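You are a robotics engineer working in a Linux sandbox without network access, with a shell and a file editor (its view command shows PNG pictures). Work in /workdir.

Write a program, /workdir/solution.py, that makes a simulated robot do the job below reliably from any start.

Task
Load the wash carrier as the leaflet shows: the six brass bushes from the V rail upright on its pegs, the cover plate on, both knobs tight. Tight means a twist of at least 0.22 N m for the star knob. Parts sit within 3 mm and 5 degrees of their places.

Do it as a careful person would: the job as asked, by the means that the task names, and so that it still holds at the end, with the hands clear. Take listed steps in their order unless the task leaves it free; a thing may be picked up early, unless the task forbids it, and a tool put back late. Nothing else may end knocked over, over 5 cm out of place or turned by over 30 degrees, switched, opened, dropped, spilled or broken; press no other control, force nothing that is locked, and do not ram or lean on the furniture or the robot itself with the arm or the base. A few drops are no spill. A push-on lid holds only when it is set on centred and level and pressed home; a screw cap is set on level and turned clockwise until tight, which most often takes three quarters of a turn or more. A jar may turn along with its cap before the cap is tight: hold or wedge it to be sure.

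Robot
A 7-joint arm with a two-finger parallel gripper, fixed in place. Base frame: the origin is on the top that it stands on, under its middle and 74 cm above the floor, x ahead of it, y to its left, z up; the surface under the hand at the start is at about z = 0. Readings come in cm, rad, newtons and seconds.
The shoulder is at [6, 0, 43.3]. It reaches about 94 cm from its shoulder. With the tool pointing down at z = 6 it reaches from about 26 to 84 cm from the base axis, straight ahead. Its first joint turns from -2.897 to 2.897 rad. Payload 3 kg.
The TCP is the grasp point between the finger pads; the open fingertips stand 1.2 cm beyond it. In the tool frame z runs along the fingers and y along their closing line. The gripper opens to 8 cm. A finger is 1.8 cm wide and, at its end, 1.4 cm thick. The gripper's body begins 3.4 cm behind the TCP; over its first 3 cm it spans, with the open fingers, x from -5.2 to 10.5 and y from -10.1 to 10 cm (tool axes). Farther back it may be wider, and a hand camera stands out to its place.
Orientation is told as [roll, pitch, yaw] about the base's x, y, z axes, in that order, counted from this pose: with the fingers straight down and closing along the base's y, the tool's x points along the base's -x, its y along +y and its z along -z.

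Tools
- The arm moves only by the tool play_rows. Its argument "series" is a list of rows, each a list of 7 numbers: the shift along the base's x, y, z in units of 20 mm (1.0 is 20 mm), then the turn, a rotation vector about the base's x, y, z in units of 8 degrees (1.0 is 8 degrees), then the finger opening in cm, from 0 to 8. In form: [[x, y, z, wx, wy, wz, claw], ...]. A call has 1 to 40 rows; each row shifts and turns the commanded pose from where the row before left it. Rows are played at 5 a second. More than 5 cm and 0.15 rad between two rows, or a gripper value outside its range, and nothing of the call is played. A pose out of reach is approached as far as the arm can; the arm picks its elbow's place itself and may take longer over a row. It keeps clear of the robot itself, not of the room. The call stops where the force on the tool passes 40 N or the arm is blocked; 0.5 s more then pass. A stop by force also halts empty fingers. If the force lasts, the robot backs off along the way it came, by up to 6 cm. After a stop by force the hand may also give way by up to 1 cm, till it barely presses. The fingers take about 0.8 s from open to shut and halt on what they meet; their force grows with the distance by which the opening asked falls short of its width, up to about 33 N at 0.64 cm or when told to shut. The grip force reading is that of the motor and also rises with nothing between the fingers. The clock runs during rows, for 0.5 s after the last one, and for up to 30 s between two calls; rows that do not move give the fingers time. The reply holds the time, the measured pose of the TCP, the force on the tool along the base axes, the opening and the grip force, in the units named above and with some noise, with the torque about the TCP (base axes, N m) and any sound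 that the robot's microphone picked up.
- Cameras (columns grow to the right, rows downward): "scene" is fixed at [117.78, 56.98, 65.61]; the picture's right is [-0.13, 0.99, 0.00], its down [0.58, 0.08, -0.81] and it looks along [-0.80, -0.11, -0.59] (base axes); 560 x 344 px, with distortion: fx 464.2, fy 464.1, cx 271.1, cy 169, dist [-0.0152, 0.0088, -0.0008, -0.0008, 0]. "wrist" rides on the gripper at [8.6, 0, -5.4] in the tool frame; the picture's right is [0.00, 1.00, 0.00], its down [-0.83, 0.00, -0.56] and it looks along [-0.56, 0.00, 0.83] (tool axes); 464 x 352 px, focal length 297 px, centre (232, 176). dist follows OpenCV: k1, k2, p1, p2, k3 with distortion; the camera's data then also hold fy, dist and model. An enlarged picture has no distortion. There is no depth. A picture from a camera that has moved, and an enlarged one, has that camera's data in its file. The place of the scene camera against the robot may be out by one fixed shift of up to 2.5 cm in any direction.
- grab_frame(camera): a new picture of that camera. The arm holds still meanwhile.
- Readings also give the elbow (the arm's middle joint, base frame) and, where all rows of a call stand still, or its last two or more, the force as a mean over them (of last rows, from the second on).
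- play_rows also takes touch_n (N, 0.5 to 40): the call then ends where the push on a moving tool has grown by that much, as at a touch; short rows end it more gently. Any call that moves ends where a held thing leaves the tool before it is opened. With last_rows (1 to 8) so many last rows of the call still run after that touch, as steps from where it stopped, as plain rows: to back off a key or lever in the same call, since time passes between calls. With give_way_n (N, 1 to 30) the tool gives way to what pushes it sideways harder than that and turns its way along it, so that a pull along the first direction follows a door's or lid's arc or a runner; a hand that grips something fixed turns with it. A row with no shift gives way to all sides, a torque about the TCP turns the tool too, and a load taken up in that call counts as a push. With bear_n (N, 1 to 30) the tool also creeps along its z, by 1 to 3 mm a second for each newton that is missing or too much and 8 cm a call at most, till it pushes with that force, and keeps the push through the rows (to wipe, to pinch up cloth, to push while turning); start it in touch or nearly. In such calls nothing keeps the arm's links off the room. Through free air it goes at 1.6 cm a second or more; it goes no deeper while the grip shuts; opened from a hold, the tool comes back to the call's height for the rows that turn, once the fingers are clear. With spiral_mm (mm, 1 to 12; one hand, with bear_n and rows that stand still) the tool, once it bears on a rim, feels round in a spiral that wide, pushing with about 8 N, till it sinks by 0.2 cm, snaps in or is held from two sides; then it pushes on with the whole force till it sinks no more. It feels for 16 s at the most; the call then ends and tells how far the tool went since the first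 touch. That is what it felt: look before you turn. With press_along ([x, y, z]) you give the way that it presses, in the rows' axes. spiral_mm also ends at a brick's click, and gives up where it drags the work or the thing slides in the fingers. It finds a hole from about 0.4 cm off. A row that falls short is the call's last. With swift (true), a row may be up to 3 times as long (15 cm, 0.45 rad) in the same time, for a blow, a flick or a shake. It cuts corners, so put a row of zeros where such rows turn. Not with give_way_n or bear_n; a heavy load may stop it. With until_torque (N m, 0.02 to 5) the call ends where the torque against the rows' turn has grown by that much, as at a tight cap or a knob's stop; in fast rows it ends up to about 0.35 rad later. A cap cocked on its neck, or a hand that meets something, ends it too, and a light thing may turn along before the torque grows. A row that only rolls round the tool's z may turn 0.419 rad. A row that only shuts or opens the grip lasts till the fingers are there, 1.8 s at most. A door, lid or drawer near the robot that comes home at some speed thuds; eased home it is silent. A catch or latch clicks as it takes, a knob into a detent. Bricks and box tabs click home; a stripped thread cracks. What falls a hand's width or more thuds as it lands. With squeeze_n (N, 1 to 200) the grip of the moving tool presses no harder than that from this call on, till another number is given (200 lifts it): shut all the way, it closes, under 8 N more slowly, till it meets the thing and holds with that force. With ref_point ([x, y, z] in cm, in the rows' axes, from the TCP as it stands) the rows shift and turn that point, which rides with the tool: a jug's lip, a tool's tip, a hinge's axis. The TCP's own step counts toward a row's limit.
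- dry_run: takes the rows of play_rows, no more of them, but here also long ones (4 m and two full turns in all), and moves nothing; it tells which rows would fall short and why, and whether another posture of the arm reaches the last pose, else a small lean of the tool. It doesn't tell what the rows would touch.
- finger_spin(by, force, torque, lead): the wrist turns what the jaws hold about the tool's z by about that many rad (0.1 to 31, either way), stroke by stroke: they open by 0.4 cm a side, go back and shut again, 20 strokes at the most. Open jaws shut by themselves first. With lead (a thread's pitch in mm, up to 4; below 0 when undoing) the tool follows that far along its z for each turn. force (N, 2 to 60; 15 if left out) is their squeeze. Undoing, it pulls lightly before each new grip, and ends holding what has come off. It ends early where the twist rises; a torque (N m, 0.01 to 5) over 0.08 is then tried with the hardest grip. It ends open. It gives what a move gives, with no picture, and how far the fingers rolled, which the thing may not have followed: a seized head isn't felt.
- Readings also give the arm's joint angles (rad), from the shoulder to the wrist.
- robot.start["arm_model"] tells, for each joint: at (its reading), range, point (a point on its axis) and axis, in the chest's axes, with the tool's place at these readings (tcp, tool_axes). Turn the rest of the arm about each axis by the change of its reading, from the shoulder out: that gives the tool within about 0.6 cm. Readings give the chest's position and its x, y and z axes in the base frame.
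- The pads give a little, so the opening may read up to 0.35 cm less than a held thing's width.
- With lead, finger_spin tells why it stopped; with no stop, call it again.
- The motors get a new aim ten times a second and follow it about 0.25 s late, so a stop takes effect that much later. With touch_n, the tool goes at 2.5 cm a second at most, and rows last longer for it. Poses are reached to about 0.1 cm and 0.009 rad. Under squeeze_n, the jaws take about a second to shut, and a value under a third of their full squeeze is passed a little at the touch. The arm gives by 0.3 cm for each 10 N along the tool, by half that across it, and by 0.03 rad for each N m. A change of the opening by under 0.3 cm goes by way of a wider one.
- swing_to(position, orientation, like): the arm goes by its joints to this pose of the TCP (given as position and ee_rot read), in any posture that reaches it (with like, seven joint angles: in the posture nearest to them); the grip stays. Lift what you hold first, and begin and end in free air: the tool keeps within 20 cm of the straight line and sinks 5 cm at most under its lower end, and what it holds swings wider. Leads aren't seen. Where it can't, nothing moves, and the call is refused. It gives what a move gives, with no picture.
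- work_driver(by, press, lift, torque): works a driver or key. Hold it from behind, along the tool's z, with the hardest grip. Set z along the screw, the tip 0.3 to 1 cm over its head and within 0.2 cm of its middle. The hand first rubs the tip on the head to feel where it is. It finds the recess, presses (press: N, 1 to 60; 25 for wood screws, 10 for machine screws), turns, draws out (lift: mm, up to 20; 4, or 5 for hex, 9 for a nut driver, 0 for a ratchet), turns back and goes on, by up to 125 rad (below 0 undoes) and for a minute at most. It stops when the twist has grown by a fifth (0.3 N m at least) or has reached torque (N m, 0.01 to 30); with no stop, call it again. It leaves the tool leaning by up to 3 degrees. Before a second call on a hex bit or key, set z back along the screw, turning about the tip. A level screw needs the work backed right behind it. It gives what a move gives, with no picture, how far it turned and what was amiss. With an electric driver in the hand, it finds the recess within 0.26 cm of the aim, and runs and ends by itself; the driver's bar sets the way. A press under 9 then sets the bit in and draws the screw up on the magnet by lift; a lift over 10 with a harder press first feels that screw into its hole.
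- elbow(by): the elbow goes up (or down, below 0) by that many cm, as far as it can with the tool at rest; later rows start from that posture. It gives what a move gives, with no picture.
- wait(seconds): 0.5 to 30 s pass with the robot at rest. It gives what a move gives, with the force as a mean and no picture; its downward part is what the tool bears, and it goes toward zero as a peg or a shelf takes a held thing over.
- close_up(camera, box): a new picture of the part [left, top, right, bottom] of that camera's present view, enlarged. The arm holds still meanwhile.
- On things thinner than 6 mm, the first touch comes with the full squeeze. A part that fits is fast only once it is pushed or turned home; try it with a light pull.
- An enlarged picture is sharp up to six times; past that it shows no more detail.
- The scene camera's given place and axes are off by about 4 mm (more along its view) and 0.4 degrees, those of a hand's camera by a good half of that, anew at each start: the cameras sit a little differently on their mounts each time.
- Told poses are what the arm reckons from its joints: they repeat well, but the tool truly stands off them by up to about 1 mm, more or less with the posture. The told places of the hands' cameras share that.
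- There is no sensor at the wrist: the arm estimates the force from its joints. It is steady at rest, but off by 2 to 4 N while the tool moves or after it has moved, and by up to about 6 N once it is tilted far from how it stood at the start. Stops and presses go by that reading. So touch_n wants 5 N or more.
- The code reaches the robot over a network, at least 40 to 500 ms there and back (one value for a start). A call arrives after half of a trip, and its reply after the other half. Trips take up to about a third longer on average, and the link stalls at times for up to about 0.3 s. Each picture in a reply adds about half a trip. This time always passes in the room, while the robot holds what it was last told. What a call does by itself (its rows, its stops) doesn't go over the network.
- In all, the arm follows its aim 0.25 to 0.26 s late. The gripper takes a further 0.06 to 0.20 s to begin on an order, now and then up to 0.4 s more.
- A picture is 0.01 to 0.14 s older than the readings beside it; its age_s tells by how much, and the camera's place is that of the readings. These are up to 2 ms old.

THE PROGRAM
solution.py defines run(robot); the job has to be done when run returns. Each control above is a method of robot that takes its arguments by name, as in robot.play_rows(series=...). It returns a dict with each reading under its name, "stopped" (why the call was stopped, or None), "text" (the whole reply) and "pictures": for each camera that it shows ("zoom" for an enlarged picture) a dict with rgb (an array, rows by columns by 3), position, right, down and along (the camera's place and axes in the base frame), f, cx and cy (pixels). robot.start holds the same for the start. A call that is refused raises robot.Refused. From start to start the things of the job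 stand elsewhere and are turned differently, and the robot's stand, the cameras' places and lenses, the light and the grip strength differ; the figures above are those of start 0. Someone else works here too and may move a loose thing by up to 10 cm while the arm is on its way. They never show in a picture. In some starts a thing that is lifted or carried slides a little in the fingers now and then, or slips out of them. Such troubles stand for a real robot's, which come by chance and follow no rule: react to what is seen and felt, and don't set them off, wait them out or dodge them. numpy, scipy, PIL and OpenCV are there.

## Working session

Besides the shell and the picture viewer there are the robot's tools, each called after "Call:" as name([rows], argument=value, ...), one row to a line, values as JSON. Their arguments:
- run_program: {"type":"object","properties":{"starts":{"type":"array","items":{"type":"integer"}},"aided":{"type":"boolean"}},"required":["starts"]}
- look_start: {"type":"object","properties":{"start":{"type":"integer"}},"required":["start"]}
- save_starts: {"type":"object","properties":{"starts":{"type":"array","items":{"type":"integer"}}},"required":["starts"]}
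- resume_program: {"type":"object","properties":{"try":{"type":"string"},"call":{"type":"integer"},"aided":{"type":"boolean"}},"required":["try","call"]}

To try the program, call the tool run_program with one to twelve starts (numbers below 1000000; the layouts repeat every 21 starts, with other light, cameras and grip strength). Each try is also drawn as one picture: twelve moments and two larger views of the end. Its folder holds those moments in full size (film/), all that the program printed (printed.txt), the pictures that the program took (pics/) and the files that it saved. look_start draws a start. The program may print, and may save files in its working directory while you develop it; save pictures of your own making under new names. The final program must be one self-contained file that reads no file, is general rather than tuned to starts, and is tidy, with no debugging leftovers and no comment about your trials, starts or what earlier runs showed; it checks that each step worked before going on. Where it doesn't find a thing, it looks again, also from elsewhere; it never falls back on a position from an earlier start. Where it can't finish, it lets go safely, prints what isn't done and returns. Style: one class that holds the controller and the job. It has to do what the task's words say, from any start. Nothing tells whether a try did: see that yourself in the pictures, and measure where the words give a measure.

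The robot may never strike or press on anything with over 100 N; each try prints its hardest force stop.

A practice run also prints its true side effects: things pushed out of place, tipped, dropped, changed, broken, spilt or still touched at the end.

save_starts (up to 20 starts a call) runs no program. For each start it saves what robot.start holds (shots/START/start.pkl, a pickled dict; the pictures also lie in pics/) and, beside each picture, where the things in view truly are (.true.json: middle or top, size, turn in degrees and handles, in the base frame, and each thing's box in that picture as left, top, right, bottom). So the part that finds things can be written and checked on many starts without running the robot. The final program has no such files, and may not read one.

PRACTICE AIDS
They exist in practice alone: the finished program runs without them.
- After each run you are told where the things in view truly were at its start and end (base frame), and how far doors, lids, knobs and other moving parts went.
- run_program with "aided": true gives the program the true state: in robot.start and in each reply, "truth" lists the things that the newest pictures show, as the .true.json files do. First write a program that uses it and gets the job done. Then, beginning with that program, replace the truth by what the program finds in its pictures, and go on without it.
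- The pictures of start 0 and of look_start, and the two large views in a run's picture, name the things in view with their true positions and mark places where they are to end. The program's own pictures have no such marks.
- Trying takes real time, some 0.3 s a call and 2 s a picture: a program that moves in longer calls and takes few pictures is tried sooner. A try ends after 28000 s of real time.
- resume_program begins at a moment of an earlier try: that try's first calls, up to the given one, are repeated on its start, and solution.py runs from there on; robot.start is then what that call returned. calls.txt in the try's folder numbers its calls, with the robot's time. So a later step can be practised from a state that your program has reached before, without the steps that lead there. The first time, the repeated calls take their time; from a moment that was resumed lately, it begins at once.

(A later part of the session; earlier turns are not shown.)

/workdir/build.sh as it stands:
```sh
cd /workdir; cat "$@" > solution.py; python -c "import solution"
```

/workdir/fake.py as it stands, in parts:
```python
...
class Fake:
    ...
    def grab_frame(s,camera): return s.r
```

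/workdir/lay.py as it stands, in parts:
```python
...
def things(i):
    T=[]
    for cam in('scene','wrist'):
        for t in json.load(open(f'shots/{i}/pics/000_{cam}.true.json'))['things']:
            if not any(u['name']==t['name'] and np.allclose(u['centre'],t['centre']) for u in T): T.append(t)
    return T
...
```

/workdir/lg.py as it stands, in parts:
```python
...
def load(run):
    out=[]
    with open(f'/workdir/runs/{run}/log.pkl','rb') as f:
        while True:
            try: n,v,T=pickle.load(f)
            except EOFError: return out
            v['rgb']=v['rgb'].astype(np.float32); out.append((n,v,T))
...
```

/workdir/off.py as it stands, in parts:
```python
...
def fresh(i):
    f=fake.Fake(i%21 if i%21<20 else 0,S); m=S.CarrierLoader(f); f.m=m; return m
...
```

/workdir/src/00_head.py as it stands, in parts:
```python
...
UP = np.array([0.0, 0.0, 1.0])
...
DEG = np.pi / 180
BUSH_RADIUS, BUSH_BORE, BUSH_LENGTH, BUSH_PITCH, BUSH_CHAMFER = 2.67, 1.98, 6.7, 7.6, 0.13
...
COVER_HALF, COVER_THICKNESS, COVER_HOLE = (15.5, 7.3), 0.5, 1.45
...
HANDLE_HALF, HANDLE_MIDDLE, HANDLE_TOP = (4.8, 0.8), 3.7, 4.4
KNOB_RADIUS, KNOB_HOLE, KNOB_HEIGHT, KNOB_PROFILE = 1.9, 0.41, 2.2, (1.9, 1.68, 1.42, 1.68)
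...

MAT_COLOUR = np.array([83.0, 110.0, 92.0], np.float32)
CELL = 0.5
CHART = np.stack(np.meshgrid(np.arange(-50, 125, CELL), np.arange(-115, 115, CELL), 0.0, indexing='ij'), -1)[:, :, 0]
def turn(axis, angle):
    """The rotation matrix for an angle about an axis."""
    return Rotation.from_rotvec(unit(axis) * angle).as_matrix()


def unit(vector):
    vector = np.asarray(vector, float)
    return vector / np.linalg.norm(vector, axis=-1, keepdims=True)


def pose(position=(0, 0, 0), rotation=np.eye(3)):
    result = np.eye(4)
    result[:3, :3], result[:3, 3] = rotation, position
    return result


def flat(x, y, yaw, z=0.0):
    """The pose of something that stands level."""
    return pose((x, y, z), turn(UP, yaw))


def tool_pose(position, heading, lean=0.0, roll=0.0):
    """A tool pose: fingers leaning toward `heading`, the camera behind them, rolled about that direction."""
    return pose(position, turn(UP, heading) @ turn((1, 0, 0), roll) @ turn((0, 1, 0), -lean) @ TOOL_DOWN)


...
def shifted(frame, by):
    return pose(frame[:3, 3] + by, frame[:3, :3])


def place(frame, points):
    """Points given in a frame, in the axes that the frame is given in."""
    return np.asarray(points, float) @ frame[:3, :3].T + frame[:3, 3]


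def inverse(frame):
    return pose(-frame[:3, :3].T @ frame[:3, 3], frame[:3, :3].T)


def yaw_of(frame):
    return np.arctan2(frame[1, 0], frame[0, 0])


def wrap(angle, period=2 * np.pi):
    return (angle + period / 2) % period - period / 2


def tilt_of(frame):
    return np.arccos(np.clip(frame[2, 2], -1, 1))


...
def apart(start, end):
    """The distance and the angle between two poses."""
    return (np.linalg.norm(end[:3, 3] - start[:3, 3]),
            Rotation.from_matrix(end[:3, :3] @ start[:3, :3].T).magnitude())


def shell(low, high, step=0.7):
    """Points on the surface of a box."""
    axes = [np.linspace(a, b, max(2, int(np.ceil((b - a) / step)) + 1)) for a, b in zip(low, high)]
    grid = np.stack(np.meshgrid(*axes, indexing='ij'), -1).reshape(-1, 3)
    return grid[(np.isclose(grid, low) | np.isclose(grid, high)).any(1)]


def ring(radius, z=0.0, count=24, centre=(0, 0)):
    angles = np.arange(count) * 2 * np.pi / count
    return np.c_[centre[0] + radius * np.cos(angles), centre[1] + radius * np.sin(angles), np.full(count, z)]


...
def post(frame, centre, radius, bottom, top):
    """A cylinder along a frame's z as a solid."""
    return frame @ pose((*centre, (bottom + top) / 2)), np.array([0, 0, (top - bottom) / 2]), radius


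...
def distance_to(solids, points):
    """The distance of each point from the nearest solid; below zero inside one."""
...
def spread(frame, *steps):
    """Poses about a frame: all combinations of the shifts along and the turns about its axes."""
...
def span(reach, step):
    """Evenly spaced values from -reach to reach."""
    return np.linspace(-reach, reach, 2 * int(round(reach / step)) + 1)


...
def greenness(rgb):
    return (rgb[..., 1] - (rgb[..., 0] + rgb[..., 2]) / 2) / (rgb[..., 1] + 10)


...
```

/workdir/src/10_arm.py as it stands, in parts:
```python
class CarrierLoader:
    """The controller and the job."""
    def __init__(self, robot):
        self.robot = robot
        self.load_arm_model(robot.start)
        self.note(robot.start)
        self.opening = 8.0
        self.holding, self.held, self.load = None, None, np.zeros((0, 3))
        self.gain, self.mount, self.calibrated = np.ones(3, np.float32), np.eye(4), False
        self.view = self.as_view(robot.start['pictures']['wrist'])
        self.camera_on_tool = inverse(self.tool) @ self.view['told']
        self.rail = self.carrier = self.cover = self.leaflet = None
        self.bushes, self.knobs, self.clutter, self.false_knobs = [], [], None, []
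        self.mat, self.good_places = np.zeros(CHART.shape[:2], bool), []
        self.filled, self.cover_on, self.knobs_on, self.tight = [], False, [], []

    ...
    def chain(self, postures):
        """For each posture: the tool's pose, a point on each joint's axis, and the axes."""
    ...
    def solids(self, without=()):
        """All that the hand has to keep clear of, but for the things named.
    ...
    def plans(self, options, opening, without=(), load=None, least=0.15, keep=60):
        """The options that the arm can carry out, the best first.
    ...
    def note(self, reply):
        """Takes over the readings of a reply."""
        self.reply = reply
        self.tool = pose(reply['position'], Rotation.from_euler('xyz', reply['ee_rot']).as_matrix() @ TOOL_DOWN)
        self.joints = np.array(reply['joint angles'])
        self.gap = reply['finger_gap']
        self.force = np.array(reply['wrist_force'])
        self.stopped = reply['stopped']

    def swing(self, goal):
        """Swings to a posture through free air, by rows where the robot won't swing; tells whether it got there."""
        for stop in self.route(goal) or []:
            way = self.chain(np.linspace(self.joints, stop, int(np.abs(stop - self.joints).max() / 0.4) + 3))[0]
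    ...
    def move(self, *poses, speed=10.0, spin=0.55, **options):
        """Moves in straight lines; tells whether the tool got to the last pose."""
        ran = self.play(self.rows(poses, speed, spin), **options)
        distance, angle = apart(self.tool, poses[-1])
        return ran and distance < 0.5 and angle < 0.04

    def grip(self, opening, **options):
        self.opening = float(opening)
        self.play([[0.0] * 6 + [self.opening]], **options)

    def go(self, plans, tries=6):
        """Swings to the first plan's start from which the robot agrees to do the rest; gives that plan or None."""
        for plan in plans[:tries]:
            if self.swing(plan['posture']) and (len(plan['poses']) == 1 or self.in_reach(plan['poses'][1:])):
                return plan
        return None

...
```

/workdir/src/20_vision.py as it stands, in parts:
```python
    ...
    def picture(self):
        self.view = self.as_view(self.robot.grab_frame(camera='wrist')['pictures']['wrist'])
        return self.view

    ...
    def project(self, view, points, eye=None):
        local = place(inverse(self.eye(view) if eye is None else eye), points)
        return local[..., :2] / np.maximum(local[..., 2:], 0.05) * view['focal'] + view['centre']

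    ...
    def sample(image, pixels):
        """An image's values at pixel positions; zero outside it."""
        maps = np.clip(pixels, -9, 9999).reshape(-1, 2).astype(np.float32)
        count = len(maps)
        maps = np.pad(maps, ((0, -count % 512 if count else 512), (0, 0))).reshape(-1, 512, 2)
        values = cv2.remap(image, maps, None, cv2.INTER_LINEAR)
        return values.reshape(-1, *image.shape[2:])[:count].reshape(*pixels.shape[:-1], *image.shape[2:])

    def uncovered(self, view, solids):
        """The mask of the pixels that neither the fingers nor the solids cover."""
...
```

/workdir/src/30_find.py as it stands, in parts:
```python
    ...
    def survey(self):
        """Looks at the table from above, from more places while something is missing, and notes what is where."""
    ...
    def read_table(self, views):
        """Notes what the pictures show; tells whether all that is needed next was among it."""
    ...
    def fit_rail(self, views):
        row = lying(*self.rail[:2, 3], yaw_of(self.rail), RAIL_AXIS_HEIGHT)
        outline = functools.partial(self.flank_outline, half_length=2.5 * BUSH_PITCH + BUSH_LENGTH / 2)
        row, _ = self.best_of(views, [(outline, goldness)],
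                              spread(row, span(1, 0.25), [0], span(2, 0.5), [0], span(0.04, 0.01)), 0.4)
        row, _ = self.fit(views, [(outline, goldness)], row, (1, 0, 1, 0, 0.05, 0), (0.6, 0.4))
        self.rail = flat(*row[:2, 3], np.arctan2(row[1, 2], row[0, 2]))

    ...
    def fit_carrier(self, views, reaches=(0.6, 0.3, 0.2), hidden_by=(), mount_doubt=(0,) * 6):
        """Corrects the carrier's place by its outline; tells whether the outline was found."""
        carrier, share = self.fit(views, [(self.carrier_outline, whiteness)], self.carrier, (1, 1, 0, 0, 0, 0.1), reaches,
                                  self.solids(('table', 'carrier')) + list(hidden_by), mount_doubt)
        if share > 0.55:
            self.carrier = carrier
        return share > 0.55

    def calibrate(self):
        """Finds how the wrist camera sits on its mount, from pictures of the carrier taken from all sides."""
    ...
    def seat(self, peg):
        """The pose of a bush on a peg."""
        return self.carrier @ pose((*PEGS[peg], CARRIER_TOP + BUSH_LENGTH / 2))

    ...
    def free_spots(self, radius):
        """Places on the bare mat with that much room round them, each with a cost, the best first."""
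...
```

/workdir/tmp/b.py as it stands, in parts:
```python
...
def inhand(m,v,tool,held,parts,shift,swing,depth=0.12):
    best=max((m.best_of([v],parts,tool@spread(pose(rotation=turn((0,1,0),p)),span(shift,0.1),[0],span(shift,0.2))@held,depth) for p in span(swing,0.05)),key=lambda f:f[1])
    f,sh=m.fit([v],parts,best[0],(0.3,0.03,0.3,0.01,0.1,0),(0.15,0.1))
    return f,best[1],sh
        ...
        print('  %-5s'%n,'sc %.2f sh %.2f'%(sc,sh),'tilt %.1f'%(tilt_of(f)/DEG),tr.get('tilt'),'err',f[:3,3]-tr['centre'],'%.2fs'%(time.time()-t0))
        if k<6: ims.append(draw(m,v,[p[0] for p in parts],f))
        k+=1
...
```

```bash
cd /workdir && for rb in "2.70 2.02 0.13" "2.70 2.04 0.13" "2.68 2.02 0.08" "2.72 2.02 0.13"; do set -- $rb; sed -i -E "s/BUSH_CHAMFER = [0-9.]+, [0-9.]+, 6.7, 7.6, [0-9.]+/BUSH_CHAMFER = $1, $2, 6.7, 7.6, $3/" src/00_head.py; sh build.sh src/00_head.py src/10_arm.py src/20_vision.py src/30_find.py; echo $rb; python tmp/b.py | tr -d '[]' | awk 'NF>5 && $3>0.33 {n[$1]++; sc[$1]+=$3; sh[$1]+=$5; z[$1]+=$12; e[$1]+=sqrt($10*$10+$11*$11); t[$1]+=sqrt(($7-$8)^2)} END{for(k in n) printf "  %s n%d sc %.2f sh %.2f z %.2f xy %.2f tilt %.1f\n",k,n[k],sc[k]/n[k],sh[k]/n[k],z[k]/n[k],e[k]/n[k],t[k]/n[k]}'; done
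```

```text
2.70 2.02 0.13
  over n9 sc 0.49 sh 0.84 z 0.17 xy 0.07 tilt 0.5
  stood n10 sc 0.96 sh 0.80 z 0.13 xy 0.08 tilt 0.0
  above n14 sc 0.51 sh 0.64 z -0.01 xy 0.23 tilt 3.2
  pre n14 sc 0.72 sh 0.77 z 0.17 xy 0.11 tilt 0.0
  done n8 sc 0.86 sh 0.82 z 0.06 xy 0.05 tilt 0.0
2.70 2.04 0.13
  over n9 sc 0.48 sh 0.83 z 0.16 xy 0.07 tilt 0.7
  stood n10 sc 0.96 sh 0.76 z 0.12 xy 0.10 tilt 0.0
  above n14 sc 0.51 sh 0.59 z -0.06 xy 0.26 tilt 4.3
  pre n14 sc 0.73 sh 0.71 z 0.15 xy 0.09 tilt 0.0
  done n8 sc 0.87 sh 0.82 z 0.02 xy 0.05 tilt 0.0
2.68 2.02 0.08
  over n10 sc 0.48 sh 0.85 z 0.26 xy 0.12 tilt 0.7
  stood n10 sc 0.97 sh 0.72 z 0.11 xy 0.09 tilt 0.0
  above n14 sc 0.52 sh 0.55 z -0.02 xy 0.21 tilt 3.7
  pre n14 sc 0.73 sh 0.74 z 0.20 xy 0.10 tilt 0.0
  done n8 sc 0.86 sh 0.83 z 0.08 xy 0.06 tilt 0.0
2.72 2.02 0.13
  over n9 sc 0.49 sh 0.84 z 0.11 xy 0.09 tilt 0.6
  stood n10 sc 0.96 sh 0.81 z 0.11 xy 0.09 tilt 0.0
  above n14 sc 0.50 sh 0.65 z -0.05 xy 0.16 tilt 1.6
  pre n14 sc 0.73 sh 0.76 z 0.11 xy 0.07 tilt 0.0
  done n8 sc 0.87 sh 0.80 z 0.00 xy 0.07 tilt 0.0
```

```bash
cd /workdir && sed -i -E "s/BUSH_CHAMFER = [0-9.]+, [0-9.]+, 6.7, 7.6, [0-9.]+/BUSH_CHAMFER = 2.72, 2.02, 6.7, 7.6, 0.13/" src/00_head.py; sh build.sh src/00_head.py src/10_arm.py src/20_vision.py src/30_find.py; sed -i 's/@held,depth) for p/@held,depth,20.0) for p/; s/if k<6: ims/if n=="above": ims/' tmp/b.py;  python tmp/b.py | grep -E "above|over"; python mont.py tmp/m.png 1 0.8 tmp/m15.png tmp/m0.png
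```

```text
  above sc 0.67 sh 0.72 tilt 0.8 1 err [0.08 0.06 0.05] 0.11s
  over  sc 0.58 sh 0.78 tilt 0.2 0 err [0.1  0.06 0.15] 0.07s
  above sc 0.68 sh 0.75 tilt 0.1 0 err [ 0.03  0.04 -0.02] 0.12s
  over  sc 0.57 sh 0.85 tilt 0.7 0 err [0.08 0.07 0.16] 0.07s
  above sc 0.64 sh 0.74 tilt 0.6 1 err [0.05 0.04 0.  ] 0.11s
  over  sc 0.60 sh 0.82 tilt 0.1 0 err [ 0.08 -0.03  0.15] 0.07s
  above sc 0.67 sh 0.76 tilt 0.1 0 err [ 0.08  0.09 -0.01] 0.11s
  over  sc 0.57 sh 0.87 tilt 0.7 0 err [0.08 0.02 0.07] 0.07s
  above sc 0.68 sh 0.74 tilt 0.7 1 err [ 0.08  0.11 -0.06] 0.11s
  over  sc 0.65 sh 0.84 tilt 0.7 0 err [ 0.06 -0.04  0.13] 0.07s
  above sc 0.62 sh 0.69 tilt 0.3 0 err [ 0.07  0.05 -0.02] 0.11s
  over  sc 0.58 sh 0.86 tilt 0.9 0 err [0.13 0.02 0.06] 0.07s
  above sc 0.60 sh 0.76 tilt 1.1 1 err [ 0.11 -0.02  0.  ] 0.13s
  over  sc 0.60 sh 0.88 tilt 0.6 0 err [0.03 0.04 0.12] 0.07s
  above sc 0.51 sh 0.47 tilt 0.5 0 err [-0.01 -0.07 -0.03] 0.12s
  over  sc 0.58 sh 0.86 tilt 0.9 0 err [0.05 0.02 0.12] 0.07s
  above sc 0.83 sh 0.65 tilt 22.3 22 err [ 0.04 -0.03  0.03] 0.12s
  over  sc 0.20 sh 0.17 tilt 18.2 0 err [ 8.38 -1.24 11.07] 0.07s
  above sc 0.70 sh 0.67 tilt 16.4 17 err [-0.04  0.01 -0.05] 0.12s
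  over  sc 0.15 sh 0.00 tilt 11.5 0 err [-1.41 -8.66 10.11] 0.06s
  above sc 0.54 sh 0.74 tilt 0.7 1 err [-0.   -0.07  0.08] 0.12s
  over  sc 0.20 sh 0.15 tilt 19.7 0 err [-1.15 -8.78  9.99] 0.07s
  above sc 0.66 sh 0.61 tilt 22.0 23 err [ 0.03  0.01 -0.03] 0.12s
  over  sc 0.31 sh 0.19 tilt 3.6 0 err [ 6.95 -9.87 10.33] 0.07s
  above sc 0.62 sh 0.49 tilt 4.2 4 err [0.05 0.05 0.05] 0.16s
  over  sc 0.61 sh 0.81 tilt 0.2 1 err [ 0.07 -0.02  0.06] 0.10s
  above sc 0.72 sh 0.89 tilt 0.4 0 err [0.1  0.05 0.07] 0.18s
  over  sc 0.48 sh 0.82 tilt 29.4 29 err [0.1  0.02 0.02] 0.10s
```

View /workdir/tmp/m15.png

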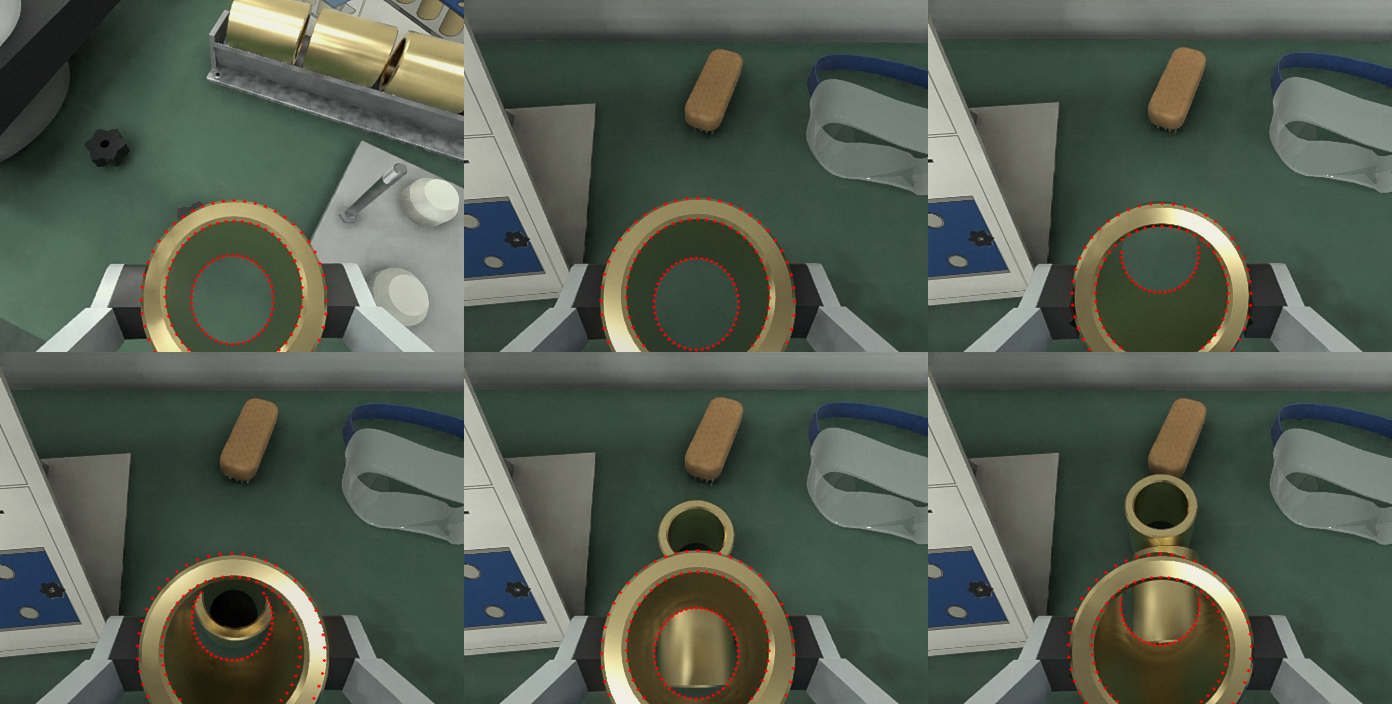

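```bash
cd /workdir && tail -n 12 runs/007_start19/log.txt; tail -n 5 runs/007_start19/printed.txt; cat > tmp/d.py <<'EOF'
import sys; sys.path.insert(0,'.')
from off import *
import lay
def setup(i):
    m=fresh(i); T=lay.things(i); g=lambda n:[t for t in T if t['name']==n]
    bs=np.array([t['centre'] for t in g('brass bush')]); c=g('wash carrier')[0]
    d=bs[-1]-bs[0]; y=np.round(np.arctan2(d[1],d[0])/(np.pi/4))*np.pi/4
    ax=np.array([np.cos(y),np.sin(y),0]); far=bs[np.argmax(np.linalg.norm(bs[:,:2]-(6,0),axis=1))]; ax*=np.sign(ax[:2]@(far[:2]-(6,0)))
    mid=far-ax*19
    m.rail=flat(*mid[:2],y)
    if place(inverse(m.rail),c['centre'])[1]>0: m.rail=m.rail@flat(0,0,np.pi)
    m.carrier=flat(*c['centre'][:2],yaw_of(m.rail)+wrap(c['yaw']*DEG-yaw_of(m.rail),np.pi))
    cv=g('blue cover plate'); m.cover=flat(*cv[0]['centre'][:2],cv[0]['yaw']*DEG) if cv else None
    lf=g('leaflet'); m.leaflet=flat(*lf[0]['centre'][:2],yaw_of(m.rail)+wrap(lf[0]['yaw']*DEG-yaw_of(m.rail),np.pi))@pose((0,-9.65,0)) if lf else None
    m.knobs=[flat(*k['centre'][:2],k['yaw']*DEG) for k in g('star knob')]; m.filled=list(range(6)); m.clutter=[]
    return m
def grasps(m,cover,leans,rolls,rise=3,offs=(0,)):
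    o=[]
    for side in (0,np.pi):
        for l in leans:
            for r in rolls:
              for off in offs:
                G=tool_pose(place(cover,(off,0,HANDLE_MIDDLE)),yaw_of(cover)+side,l*DEG,r*DEG)
                o.append({'cost':abs(l)*0.02+abs(r)*0.1,'poses':[shifted(G,UP*rise),G],'d':(side>0,l,r,off)})
    return o
if __name__=='__main__':
  for i in range(20):
    m=setup(i)
    if m.cover is None: print(i,'no cover'); continue
    o=m.cover[:3,3]-m.shoulder; r=np.hypot(*o[:2]); rel=abs(wrap(yaw_of(m.cover)-np.arctan2(o[1],o[0]),np.pi))/DEG
    a=m.plans(grasps(m,m.cover,(0,12,-12,24,-24,-34),(0,)),5,('handle',))
    b=m.plans(grasps(m,m.cover,(0,12,-12,24,-24,-34),(0,6,-6,12,-12,18,-18,24,-24,30,-30)),5,('handle',))
    pts=place(m.cover,shell((-15.5,-7.3,0.3),(15.5,7.3,0.3)))
    S_=m.solids(('table','plate','handle')); inward=-unit(o*(1,1,0))
    room=[d for d in np.arange(0,15,0.5) if distance_to(S_,pts+inward*d).min()<0.3]
    print(i,'r %.1f rel %.0f'%(r,rel),'room',room[:1],'| flat',[(p['d'],round(p['cost'],1),round(p['posture'][3],2)) for p in a[:1]],'| rolled',[(p['d'],round(p['cost'],1),round(p['posture'][3],2),round(float(p['room']),1)) for p in b[:2]])
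EOF
python tmp/d.py | sed 's/np.float64//g'
```

```text
stage 3.9493443965911865 25 ['[ 21. -24.] 67 2.8 1.2', '[ 25. -24.] 90 2.8 1.4', '[ 21. -20.] 67 2.1 1.5']
[ 0.43  1.07 -0.45  1.38 -0.5   1.35 -0.83]
  45.5 above: p=[69.23, -8.56, 15.12] rot=[0.017, 1.042, 1.192] f=[2.9, -2.1, -2.1] m=[0.11, -0.16, -0.27] gap=5.3 g=43.7 
   truth above [([36.6, 15.0, 5.9], 90.0, 90), ([44.2, 15.0, 5.9], 90.0, 90), ([51.8, 15.0, 5.9], 90.0, 90), ([59.4, 15.0, 5.9], 90.0, 90), ([69.0, -9.0, 13.3], -113.0, 0)]
  48.4 near: p=[69.11, -8.52, 6.11] rot=[0.002, 1.045, 1.185] f=[3.6, -1.3, -1.8] m=[0.11, -0.06, -0.38] gap=5.3 g=43.7 
  50.4 touch: p=[69.2, -8.63, 5.16] rot=[0.005, 1.042, 1.18] f=[2.3, -1.8, 6.7] m=[-0.32, -0.04, -0.14] gap=5.3 g=44.1 
  52.4 open: p=[69.19, -8.63, 5.17] rot=[0.005, 1.042, 1.18] f=[3.0, -1.4, 3.0] m=[-0.07, 0.04, -0.31] gap=7.5 g=0.1 
  55.4 again: p=[69.0, -8.94, 5.16] rot=[-0.002, 0.002, 1.183] f=[0.5, 0.4, 0.4] m=[-0.34, -0.05, -0.23] gap=7.5 g=0.0 
   truth stood [([36.6, 15.0, 5.9], 90.0, 90), ([44.2, 15.0, 5.9], 90.0, 90), ([51.8, 15.0, 5.9], 90.0, 90), ([59.4, 15.0, 5.9], 90.0, 90), ([69.0, -9.1, 3.4], -113.0, 0)]
  57.6 shut: p=[68.99, -8.96, 5.12] rot=[0.003, -0.002, 1.181] f=[0.3, 0.5, 1.7] m=[-0.3, 0.12, -0.3] gap=5.3 g=44.1 
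  59.9 up: p=[68.95, -9.02, 15.51] rot=[0.002, -0.002, 1.173] f=[-0.2, 0.9, -5.6] m=[-0.26, -0.2, -0.19] gap=5.3 g=44.0 
  62.8 over peg: p=[57.18, -3.15, 23.41] rot=[-0.101, 0.489, 2.314] f=[1.7, -1.3, -3.3] m=[0.09, 0.21, -0.01] gap=5.3 g=43.7 
    ~~~~~~~~~~~~~^^^^^
  File "solution.py", line 805, in one_bush
    end = plan['poses'][1]
          ~~~~^^^^^^^^^
TypeError: 'NoneType' object is not subscriptable
0 r 83.2 rel 75 room [(5.5)] | flat [] | rolled [((True, -12, 18, 0), (4.3), (0.82), 0.7), ((False, 12, -18, 0), (4.6), (0.83), 0.7)]
1 r 79.4 rel 4 room [(2.5)] | flat [((False, 12, 0, 0), (0.8), (1.05))] | rolled [((False, 12, 0, 0), (0.8), (1.05), 1.8), ((True, -12, 0, 0), (0.9), (1.05), 1.8)]
2 r 84.4 rel 51 room [(9.5)] | flat [] | rolled [((True, 24, -18, 0), (5.0), (0.86), 0.6), ((False, -34, 12, 0), (5.2), (0.79), 0.9)]
3 r 83.4 rel 13 room [(10.0)] | flat [((True, 24, 0, 0), (1.8), (0.88))] | rolled [((True, 24, 0, 0), (1.8), (0.88), 1.6), ((True, 24, -6, 0), (2.2), (0.92), 1.3)]
4 r 84.1 rel 82 room [(8.0)] | flat [] | rolled [((True, 0, -24, 0), (6.2), (0.8), 0.5), ((False, 0, 24, 0), (6.6), (0.8), 0.5)]
5 r 83.2 rel 7 room [(3.0)] | flat [((True, 24, 0, 0), (1.6), (0.92))] | rolled [((True, 24, 0, 0), (1.6), (0.92), 1.6), ((False, -24, 0, 0), (1.8), (0.92), 1.6)]
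6 r 84.3 rel 6 room [(2.5)] | flat [((True, -34, 0, 0), (4.2), (0.95))] | rolled [((True, -34, 0, 0), (4.2), (0.95), 1.1), ((True, -34, 6, 0), (4.3), (0.95), 1.0)]
7 r 85.4 rel 48 room [(12.5)] | flat [] | rolled [((False, -34, 24, 0), (9.2), (0.82), 0.2)]
8 r 83.5 rel 13 room [(3.0)] | flat [((False, 24, 0, 0), (2.2), (0.87))] | rolled [((False, 24, 0, 0), (2.2), (0.87), 1.6), ((False, 24, -6, 0), (2.3), (0.9), 1.3)]
9 r 83.6 rel 12 room [(7.5)] | flat [((True, 24, 0, 0), (2.0), (0.86))] | rolled [((True, 24, 0, 0), (2.0), (0.86), 1.6), ((True, 24, -6, 0), (2.3), (0.89), 1.3)]
10 r 84.5 rel 16 room [(3.0)] | flat [((True, -34, 0, 0), (2.9), (0.89))] | rolled [((True, -34, 0, 0), (2.9), (0.89), 1.1), ((True, -34, -6, 0), (3.5), (0.92), 1.0)]
11 r 84.2 rel 75 room [(6.0)] | flat [] | rolled [((True, -12, -24, 0), (6.2), (0.84), 0.3), ((False, 12, 24, 0), (6.6), (0.84), 0.3)]
12 r 81.5 rel 71 room [(4.0)] | flat [] | rolled [((True, 12, 12, 0), (2.7), (0.9), 1.0), ((False, -12, -12, 0), (2.7), (0.9), 1.0)]
13 r 84.5 rel 85 room [(10.0)] | flat [] | rolled [((False, 0, -30, 0), (7.0), (0.88), 0.2), ((True, 0, 30, 0), (7.3), (0.88), 0.2)]
14 r 84.6 rel 59 room [(3.0)] | flat [] | rolled [((True, 24, 24, 0), (6.8), (0.88), 0.2), ((False, -24, -24, 0), (6.9), (0.88), 0.2)]
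15 r 85.2 rel 23 room [(4.0)] | flat [] | rolled [((False, -34, 12, 0), (7.7), (0.82), 0.9), ((False, -34, 18, 0), (8.7), (0.84), 0.5)]
16 r 79.4 rel 88 room [(4.5)] | flat [] | rolled [((True, 0, 12, 0), (1.8), (1.05), 1.2), ((True, 0, 6, 0), (1.9), (0.86), 1.6)]
17 r 83.4 rel 50 room [(5.0)] | flat [] | rolled [((True, 24, -12, 0), (3.2), (0.89), 0.9), ((False, -24, 12, 0), (3.5), (0.85), 0.9)]
18 r 77.9 rel 30 room [(3.5)] | flat [((False, 12, 0, 0), (0.8), (1.14))] | rolled [((False, 12, 0, 0), (0.8), (1.14), 1.8), ((False, 24, 0, 0), (1.1), (1.3), 1.6)]
19 r 83.9 rel 25 room [(5.0)] | flat [((False, -34, 0, 0), (2.8), (0.9))] | rolled [((False, -34, 0, 0), (2.8), (0.9), 1.1), ((True, 24, 6, 0), (3.0), (0.83), 1.3)]
```

```bash
cd /workdir && mkdir -p old/dev1 && mv src/dev_*.py old/dev1/ && head -c 900 runs/007_start1/calls.txt; grep -c . runs/007_start1/calls.txt; grep -c dry runs/007_start1/calls.txt; python - <<'EOF'
import sys; sys.path.insert(0,'/workdir')
from off import *
m=fresh(0); t,p,a=m.chain(m.joints[None]); print(place(inverse(t[0]),p[0])); print(m.low,m.high)
for j4 in (0.47,0.7,0.8,0.9,1.0,1.1):
    q=m.joints.copy(); q[3]=j4; t,p,a=m.chain(q[None]); print(j4,np.linalg.norm(p[0,4]-m.shoulder))
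EOF
```

```text
1 1.5 s play_rows
2 3.5 s swing_to
3 3.8 s grab_frame
4 7.1 s swing_to
5 7.3 s grab_frame
6 10.6 s swing_to
7 10.8 s grab_frame
8 13.1 s swing_to
9 13.3 s grab_frame
10 15.7 s swing_to
11 15.9 s grab_frame
12 22.4 s swing_to
13 22.6 s grab_frame
14 23.1 s grab_frame
15 26.4 s swing_to
16 26.6 s dry_run
17 26.9 s grab_frame
18 29.1 s play_rows
19 30.9 s play_rows
20 33.1 s play_rows
21 33.3 s grab_frame
22 38.7 s swing_to
23 40.9 s swing_to
24 41.1 s dry_run
25 41.3 s grab_frame
26 43.5 s play_rows
27 45.5 s play_rows
28 47.6 s play_rows
29 50.6 s play_rows
30 50.8 s grab_frame
31 52.8 s play_rows
32 54.9 s play_rows
33 58.6 s swing_to
34 58.8 s dry_run
35 59.0 s grab_frame
36 61.3 s play_rows
37 63.6 s play_rows
38 64.8 s play_rows
39 66.7 s play_rows
40 67.8 s play_rows
41 68.1 s grab_frame
42 68.4 s grab_frame
43 71.4 s swing_to
44 71.6 s dry_run
45 71.8 s grab_frame
46 74.0 s play_row185
18
[[ 25.24 -43.7  -10.94]
 [ 25.24 -43.7  -10.94]
 [ 24.91 -43.14 -42.53]
 [ 20.79 -35.99 -42.36]
 [  4.4   -7.62 -20.7 ]
 [  4.4   -7.62 -20.7 ]
 [ -0.     0.   -10.  ]]
[-2.86 -1.73 -2.86  0.1  -2.86 -0.58 -3.65] [2.86 1.73 2.86 3.04 2.86 3.12 2.08]
0.47 71.93796966013025
0.7 71.45487089411287
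0.8 70.9521251378689
0.9 70.27362067371256
1.0 69.42109983477842
1.1 68.39675441939657
```

```bash
cd /workdir && cat > src/40_job.py <<'EOF'

    # ------------------------------------------------------------------ holding things

    def take(self, name, position, up=UP, **options):
        """Shuts the fingers on a thing, which they centre and square, and checks by their gap that they hold it."""
        self.grip(0, **options)
        self.need(abs(self.gap - WIDTH[name]) < 0.5, f'the fingers did not shut properly on the {name}')
        up = unit(self.tool[:3, :3].T @ up * (1, 0, 1))
        self.holding = name
        self.hold(pose(place(inverse(self.tool), position) * (1, 0, 1), np.c_[np.cross((0, 1, 0), up), (0, 1, 0), up]))

    def hold(self, held):
        """Notes the pose of the thing in the hand, in the tool's axes."""
        self.held, self.load = held, place(held, SURFACE[self.holding])

    def release(self, opening):
        self.holding, self.held, self.load = None, None, np.zeros((0, 3))
        self.grip(opening)

    def measure_held(self, view):
        """Finds where the thing now sits between the pads; tells whether it was recognised."""
        upright = abs(self.held[2, 2]) > 0.93
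        parts, depth, doubt = {
            'bush': ([(self.rim_outline, goldness), (self.flank_outline, None) if upright else (self.bore_outline, blueness)],
                     0.12, (0.3, 0.03, 0.3, 0.01, 0.1, 0)),
            'cover': ([(self.cover_outline, blueness)], 0.15, (0.3, 0.05, 0.3, 0.03, 0.1, 0.02)),
            'knob': ([(self.hole_outline, darkness), (self.star_outline, None)], 0.1, (0.3, 0.02, 0.2, 0.01, 0.1, 0.02)),
        }[self.holding]
        thing, score = max((self.best_of([view], parts, self.tool @ spread(pose(rotation=turn((0, 1, 0), pitch)), span(1.0, 0.1),
                                                                          [0], span(1.0, 0.2)) @ self.held, depth, 20.0)
                            for pitch in span(0.5, 0.05)), key=lambda found: found[1])
        thing, share = self.fit([view], parts, thing, doubt, (0.15, 0.1))
        if score > 0.4 and share > 0.3:
            self.hold(inverse(self.tool) @ thing)
        return score > 0.4 and share > 0.3

    def lower(self, target, careful, beyond=0.0):
        """Goes down to a pose, the last cm by touch; gives how far above it the tool stopped."""
        if self.tool[2, 3] - target[2, 3] > careful + 0.5 or apart(self.tool, shifted(target, UP * careful))[1] > 0.02:
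            self.need(self.move(shifted(target, UP * careful), speed=7.0), 'the way down was not free')
        self.move(shifted(target, -UP * beyond), speed=2.5, touch_n=TOUCH)
        return self.tool[2, 3] - target[2, 3]

    def is_bare(self, view, spot, radius):
        """Whether a picture shows nothing but the mat round a spot, as far as the thing in the hand lets it."""
        points = np.vstack([ring(share * radius, 0.0, 24, spot) for share in (0.3, 0.7, 1.1)])
        outside = self.uncovered(view, [] if self.held is None else [post(self.tool @ self.held, (0, 0), *BODY[self.holding])])
        pixels = self.project(view, points)
        seen = self.sample(outside, pixels) > 0.99
        return (self.sample(greenness(view['rgb']), pixels)[seen] < 0.06).sum() < 6

    def standing_option(self, spot, cost, heading):
        """How to stand the thing in the hand on a spot, let go, and come upright over it."""
        name = self.holding
        down = flat(*spot, heading, -BODY[name][1]) @ inverse(self.held)
        again = tool_pose((*spot, GRIP_HEIGHT[name]), heading)
        return {'cost': cost, 'place': (spot, cost, heading),
                'poses': [shifted(down, UP * 9), down, down @ pose((0, 0, -0.5)), again, shifted(again, UP * 9)]}

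    def stand(self):
        """Stands the bush or knob in the hand on the table; gives its pose, with the open hand upright round it."""
        name, radius = self.holding, BODY[self.holding][0]
        for _ in range(5):
            plans = self.plans([self.standing_option(*place_) for place_ in self.good_places], OPENING[name])
            if not plans or plans[0]['cost'] > 8:
                plans = self.plans([self.standing_option(spot, cost, heading) for spot, cost in self.free_spots(radius)
                                    for heading in np.arange(16) * np.pi / 8], OPENING[name])
            self.good_places = [plan['place'] for plan in plans[:16]]
            plan = self.go(plans)
            self.need(plan, f'there is no place to stand the {name}')
            spot, view, before = plan['place'][0], self.picture(), self.held
            self.measure_held(view)
            if not self.is_bare(view, spot, radius):
                self.mat &= np.linalg.norm(CHART[..., :2] - spot, axis=2) > radius + 2
                self.good_places = []
            elif apart(before, self.held)[1] < 6 * DEG:
                break
        _, down, back, again, _ = self.standing_option(*plan['place'])['poses']
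        self.need(self.lower(down, 1.5, 0.25) < 0.7, f'something is in the way of standing the {name}')
        self.release(OPENING[name])
        standing = flat(*spot, plan['place'][2], -BODY[name][1])
        (self.bushes if name == 'bush' else self.knobs).insert(0, standing)
        self.need(self.move(back, again), 'the hand did not come upright')
        return standing

    # ------------------------------------------------------------------ the bushes

    def load_bush(self, peg):
        self.need(self.bushes, 'a bush is missing')
        if tilt_of(self.bushes[0]) > 45 * DEG:
            self.pick_lying_bush()
            self.stand()
        else:
            self.reach_standing_bush()
        bush = self.find_rim(self.picture(), self.bushes[0], 1.5)
        self.need(bush is not None, 'the bush does not stand where it was put')
        grasp = tool_pose(bush[:3, 3] + UP * (GRIP_HEIGHT['bush'] - BUSH_LENGTH / 2), self.heading())
        if apart(self.tool, grasp)[0] > 0.2:
            self.move(grasp, speed=2.5, touch_n=TOUCH)
        self.take('bush', bush[:3, 3])
        self.bushes.pop(0)
        self.move(shifted(grasp, UP * 9))
        self.set_on_peg(peg)

    def heading(self):
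        """The heading of the tool."""
        return np.arctan2(-self.tool[0, 1], self.tool[1, 1])

    def find_rim(self, view, bush, reach):
        """The pose of an upright bush within some distance of where it is expected, or None."""
        parts = [(self.rim_outline, goldness)]
        bush, score = self.best_of([view], parts, spread(bush, span(reach, 0.1), span(reach, 0.1)), 0.2)
        return self.fit([view], parts, bush, (0.5, 0.5, 0, 0, 0, 0), (0.2, 0.15))[0] if score > 0.5 else None

    def pick_lying_bush(self):
        """Grips the next bush from one end, leaning along it, so that it can be turned upright."""
        options = []
        for bush in self.bushes[0] @ np.array([pose(), pose(rotation=turn((0, 1, 0), np.pi))]):
            axis = bush[:3, 2]
            for lean, roll in itertools.product((30, 26, 22, 18), (0, -7, 7, -14, 14)):
                grasp = tool_pose(bush[:3, 3] + axis + UP * (0.15 + abs(roll) * 0.01), np.arctan2(-axis[1], -axis[0]),
                                  lean * DEG, roll * DEG) @ pose((0, 0, -0.3))
                options.append({'cost': (30 - lean) * 0.12 + abs(roll) * 0.1, 'bush': bush,
                                'poses': [shifted(grasp, UP * 9), grasp]})
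        self.open_to(8.0)
        plan = self.go(self.plans(options, 8.0, ('bush',)))
        self.need(plan, 'the next bush is out of reach')
        view, parts = self.picture(), [(self.rim_outline, None), (self.flank_outline, goldness)]
        bush, score = self.best_of([view], parts, spread(plan['bush'], span(0.5, 0.1), [0], span(1.5, 0.1)), 0.15)
        self.need(score > 0.45, 'the next bush is not where it was')
        bush, _ = self.fit([view], parts, bush, (0.3, 0.05, 1, 0, 0, 0), (0.2, 0.15))
        shift = (bush[:3, 3] - plan['bush'][:3, 3]) * (1, 1, 0)
        above, grasp = (shifted(one, shift) for one in plan['poses'])
        self.need(self.lower(grasp, 3.5) < 0.4, 'the fingers met something beside the bush')
        self.take('bush', plan['bush'][:3, 3] + shift, bush[:3, 2])
        self.bushes.pop(0)
        self.move(above, speed=7.0)

    def reach_standing_bush(self):
        """Lowers the open hand round the next bush, which stands upright."""
        top = self.bushes[0][:3, 3] + UP * (GRIP_HEIGHT['bush'] - BUSH_LENGTH / 2)
        self.open_to(OPENING['bush'])
        plan = self.go(self.plans([{'cost': 0, 'poses': [tool_pose(top + UP * 8, heading), tool_pose(top, heading)]}
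                                   for heading in np.arange(16) * np.pi / 8], self.opening, ('bush',)))
        self.need(plan, 'a standing bush is out of reach')
        bush = self.find_rim(self.picture(), self.bushes[0], 1.5)
        self.need(bush is not None, 'the standing bush is not where it was')
        grasp, self.bushes[0] = shifted(plan['poses'][1], bush[:3, 3] - self.bushes[0][:3, 3]), bush
        self.need(self.lower(grasp, 3.5) < 0.4, 'the fingers met something beside the bush')

    def set_on_peg(self, peg):
        """Lowers the upright bush in the hand onto a peg and checks that it sits there."""
        def tool_at(heading):
            return self.seat(peg) @ flat(0, 0, heading) @ inverse(self.held)

        plan = self.go(self.plans([{'cost': cost, 'heading': heading, 'poses': [shifted(tool_at(heading), UP * rise), tool_at(heading)]}
                                   for heading in np.arange(8) * np.pi / 4 for rise, cost in ((11, 0), (8.5, 1))],
                                  6.6, ('pegs',)))
        self.need(plan, 'the next peg is out of reach')
        view, before = self.picture(), self.carrier
        self.measure_held(view)
        self.need(self.fit_carrier([view], hidden_by=[post(self.tool @ self.held, (0, 0), *BODY['bush'])]),
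                  'the carrier is not where it was')
        seated = tool_at(plan['heading'])
        too_high = self.lower(seated, 3.5, 0.15)
        if too_high > 1.3:
            self.move(shifted(self.tool, UP * 7))
        self.need(too_high <= 1.3, 'the bush does not go onto its peg')
        self.release(6.6)
        self.move(shifted(self.tool, UP * 8))
        self.need(self.find_rim(self.picture(), self.seat(peg), 0.3) is not None, 'the bush does not sit on its peg')
        self.filled.append(peg)

    def open_to(self, opening):
        if abs(self.opening - opening) > 0.05:
            self.grip(opening)
EOF
python - <<'EOF'
p='/workdir/src/00_head.py'; s=open(p).read()
s=s.replace('''MAT_COLOUR =''','''TOUCH = 13.0
WIDTH = {'bush': 5.35, 'cover': 1.6, 'knob': 3.3}
OPENING = {'bush': 7.5, 'cover': 4.5, 'knob': 5.6}
GRIP_HEIGHT = {'bush': BUSH_LENGTH - 1.3, 'cover': HANDLE_MIDDLE, 'knob': 1.75}
BODY = {'bush': (BUSH_RADIUS, -BUSH_LENGTH / 2, BUSH_LENGTH / 2), 'knob': (KNOB_RADIUS, 0.0, KNOB_HEIGHT)}

MAT_COLOUR =''')
s+='''

SURFACE = {'cover': shell((*np.negative(COVER_HALF), 0), (*COVER_HALF, COVER_THICKNESS), 1.5),
           **{name: np.vstack([ring(radius, z, 12) for z in np.linspace(bottom, top, 4)])
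              for name, (radius, bottom, top) in BODY.items()}}


'''
open(p,'w').write(s)
p='/workdir/src/10_arm.py'; s=open(p).read()
s=s.replace('''        self.stopped = reply['stopped']
''','''        self.stopped = reply['stopped']
        if self.holding and self.gap < 0.6 * WIDTH[self.holding]:
            lost, self.holding, self.held, self.load = self.holding, None, None, np.zeros((0, 3))
            raise RuntimeError(f'the {lost} slipped out of the fingers')
''')
s=s.replace('''        self.note(robot.start)
        self.opening = 8.0
        self.holding, self.held, self.load = None, None, np.zeros((0, 3))
''','''        self.opening = 8.0
        self.holding, self.held, self.load = None, None, np.zeros((0, 3))
        self.note(robot.start)
''')
open(p,'w').write(s)
EOF
cat > src/dev_tail.py <<'EOF'


import os, pickle, sys, time, traceback
np.set_printoptions(precision=2, suppress=True, linewidth=200)


class Proxy:
    def __init__(self, robot, calls):
        self.r, self.calls, self.start, self.Refused, self.truth = robot, calls, robot.start, robot.Refused, robot.start.get('truth')
        self.log = open('log.txt', 'a', buffering=1)

    def __getattr__(self, name):
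        def call(**k):
            self.calls += 1
            f = sys._getframe(1); names = []
            while f and len(names) < 9:
                names.append(f.f_code.co_name); f = f.f_back
            self.who = [n for n in names if n not in ('play', 'move', 'picture', 'go', 'swing', 'as_view', '<lambda>', 'run', 'work', 'attempt', 'do_job')][:2]
            try:
                r = getattr(self.r, name)(**k)
            except self.Refused as e:
                print(self.calls, name, 'REFUSED', e, file=self.log); raise
            if name in ('grab_frame', 'close_up'):
                self.truth = r.get('truth')
            elif name == 'dry_run':
                if 'fall short' in r['text']: print(self.calls, 'dry', r['text'][:200], file=self.log)
            else:
                opt = {a: b for a, b in k.items() if a not in ('series', 'position', 'orientation', 'like')}
                print(self.calls, '%.0fs' % r['time'], name[:5], '<'.join(self.who), opt or '', 'p', r['position'], 'r', np.array(r['ee_rot']) / DEG, 'f', r['wrist_force'], 'gap', r['finger_gap'], r['grip_force'], r['stopped'] or '',
                      *[l for l in r['text'].split('\n') if l.split(':')[0] not in r and not l.startswith(('joint', 'chest', 'elbow', 'ee_', 'pos')) and l.strip() and len(l) < 400 and 'truth' not in l], file=self.log)
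            return r
        return call


class Dev(CarrierLoader):
    def pr(self, *a):
        print('   ', *a, file=self.robot.log)

    def as_view(self, picture):
        v = super().as_view(picture)
        R = self.robot
        with open('log.pkl', 'ab') as f:
            pickle.dump((f"{R.calls} {'<'.join(getattr(R, 'who', []) if 'who' in R.__dict__ else [])}",
                         {**v, 'rgb': picture['rgb'], 'open': v['open'].astype(bool), 'tool': self.tool, 'state': self.state(False)}, R.truth), f)
        return v

    def state(self, full=True):
        skip = ('robot', 'reply', 'view', 'tool', 'joints', 'gap', 'force', 'stopped') + (() if full else ('mat', 'hand_body'))
        return pickle.loads(pickle.dumps({k: v for k, v in self.__dict__.items() if k not in skip}))

    def mark(self, name):
        pickle.dump(self.state(), open(f'state_{self.robot.calls}.pkl', 'wb'))
        print(f'== {self.robot.calls} {name}', file=self.robot.log)

    def true(self, word, near):
        T = [t for t in self.robot.truth or [] if word in t['name']]
        if T:
            t = min(T, key=lambda t: np.linalg.norm(t['centre'] - near)); return 'true', t['centre'], t['yaw'], t.get('tilt')
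        return ()

    def measure_held(self, view):
        before = self.held
        ok = super().measure_held(view); w = self.tool @ self.held
        self.pr('held', self.holding, ok, 'moved', self.held[:3, 3] - before[:3, 3], '%.1f' % (apart(before, self.held)[1] / DEG), 'at', w[:3, 3], '%.1f tilt %.1f' % (yaw_of(w) / DEG, tilt_of(w) / DEG), *self.true(self.holding, w[:3, 3]))
        return ok

    def best_of(self, views, parts, *a, **k):
        r = super().best_of(views, parts, *a, **k)
        if sys._getframe(1).f_code.co_name != '<genexpr>': self.pr('best', sys._getframe(1).f_code.co_name, '%.2f' % r[1])
        return r

    def fit(self, views, parts, frame, *a, **k):
        r = super().fit(views, parts, frame, *a, **k)
        self.pr('fit', sys._getframe(1).f_code.co_name, '%.2f' % r[1], r[0][:3, 3], '%.2f' % (yaw_of(r[0]) / DEG), 'by', r[0][:3, 3] - frame[:3, 3])
        return r

    def plans(self, options, *a, **k):
        t = time.process_time(); r = super().plans(options, *a, **k)
        self.pr('plans', sys._getframe(1).f_code.co_name, len(options), len(r), '%.1fs' % (time.process_time() - t), *(['cost %.1f room %.1f' % (r[0]['cost'], r[0]['room']), r[0]['posture']] if r else []))
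        return r

    def need(self, condition, setback):
        if not condition: self.pr('SETBACK', setback)
        CarrierLoader.need(condition, setback)


for _name in ('survey', 'calibrate', 'load_bush', 'put_cover_on', 'fetch_cover', 'seat_cover', 'put_knob_on', 'start_knob', 'tighten', 'let_go', 'check'):
    def _wrap(name):
        def method(self, *a, **k):
            self.mark(f'{name} {a if all(isinstance(x, int) for x in a) else ""}')
            return getattr(CarrierLoader, name)(self, *a, **k)
        return method
    if hasattr(CarrierLoader, _name): setattr(Dev, _name, _wrap(_name))


def run(robot):
    proxy = Proxy(robot, 0)
    resumed = robot.start['time'] > 0
    if resumed:
        proxy.start = {**robot.start, 'pictures': robot.grab_frame(camera='wrist')['pictures']}
    m = Dev(proxy)
    if resumed:
        import glob
        best = None
        for calls in glob.glob('/workdir/runs/*/calls.txt'):
            for line in open(calls):
                n, t = line.split()[:2]
                f = os.path.dirname(calls) + f'/state_{n}.pkl'
                if abs(float(t) - robot.start['time']) < 0.06 and os.path.exists(f):
                    s = pickle.load(open(f, 'rb'))
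                    if np.allclose(s['model_angles'], m.model_angles, atol=1e-6) or np.allclose(s['camera_on_tool'], m.camera_on_tool, atol=0.05):
                        if os.path.dirname(calls).split('/')[-1] in open('/workdir/resume.txt').read().split(): best = f, s, int(n)
        print('state', best[0]); m.__dict__.update(best[1]); proxy.calls = best[2] + 1
    try:
        exec(open('/workdir/dev_main.py').read(), globals(), {'m': m, 'resumed': resumed})
    except Exception:
        traceback.print_exc(file=sys.stdout, limit=-3)
EOF
cat > dev_main.py <<'EOF'
views = m.survey(); m.calibrate(); m.fit_rail(views); m.read_table(views)
print('rail', m.rail[:2, 3], yaw_of(m.rail) / DEG, 'n', len(m.bushes), len(m.knobs))
for peg in range(6): m.load_bush(peg)
m.mark('end')
EOF
cat > dev.sh <<'EOF'
cd /workdir; sh build.sh src/00_head.py src/10_arm.py src/20_vision.py src/30_find.py src/4*.py src/dev_tail.py
EOF
sh dev.sh
```

```text
(no output)
```

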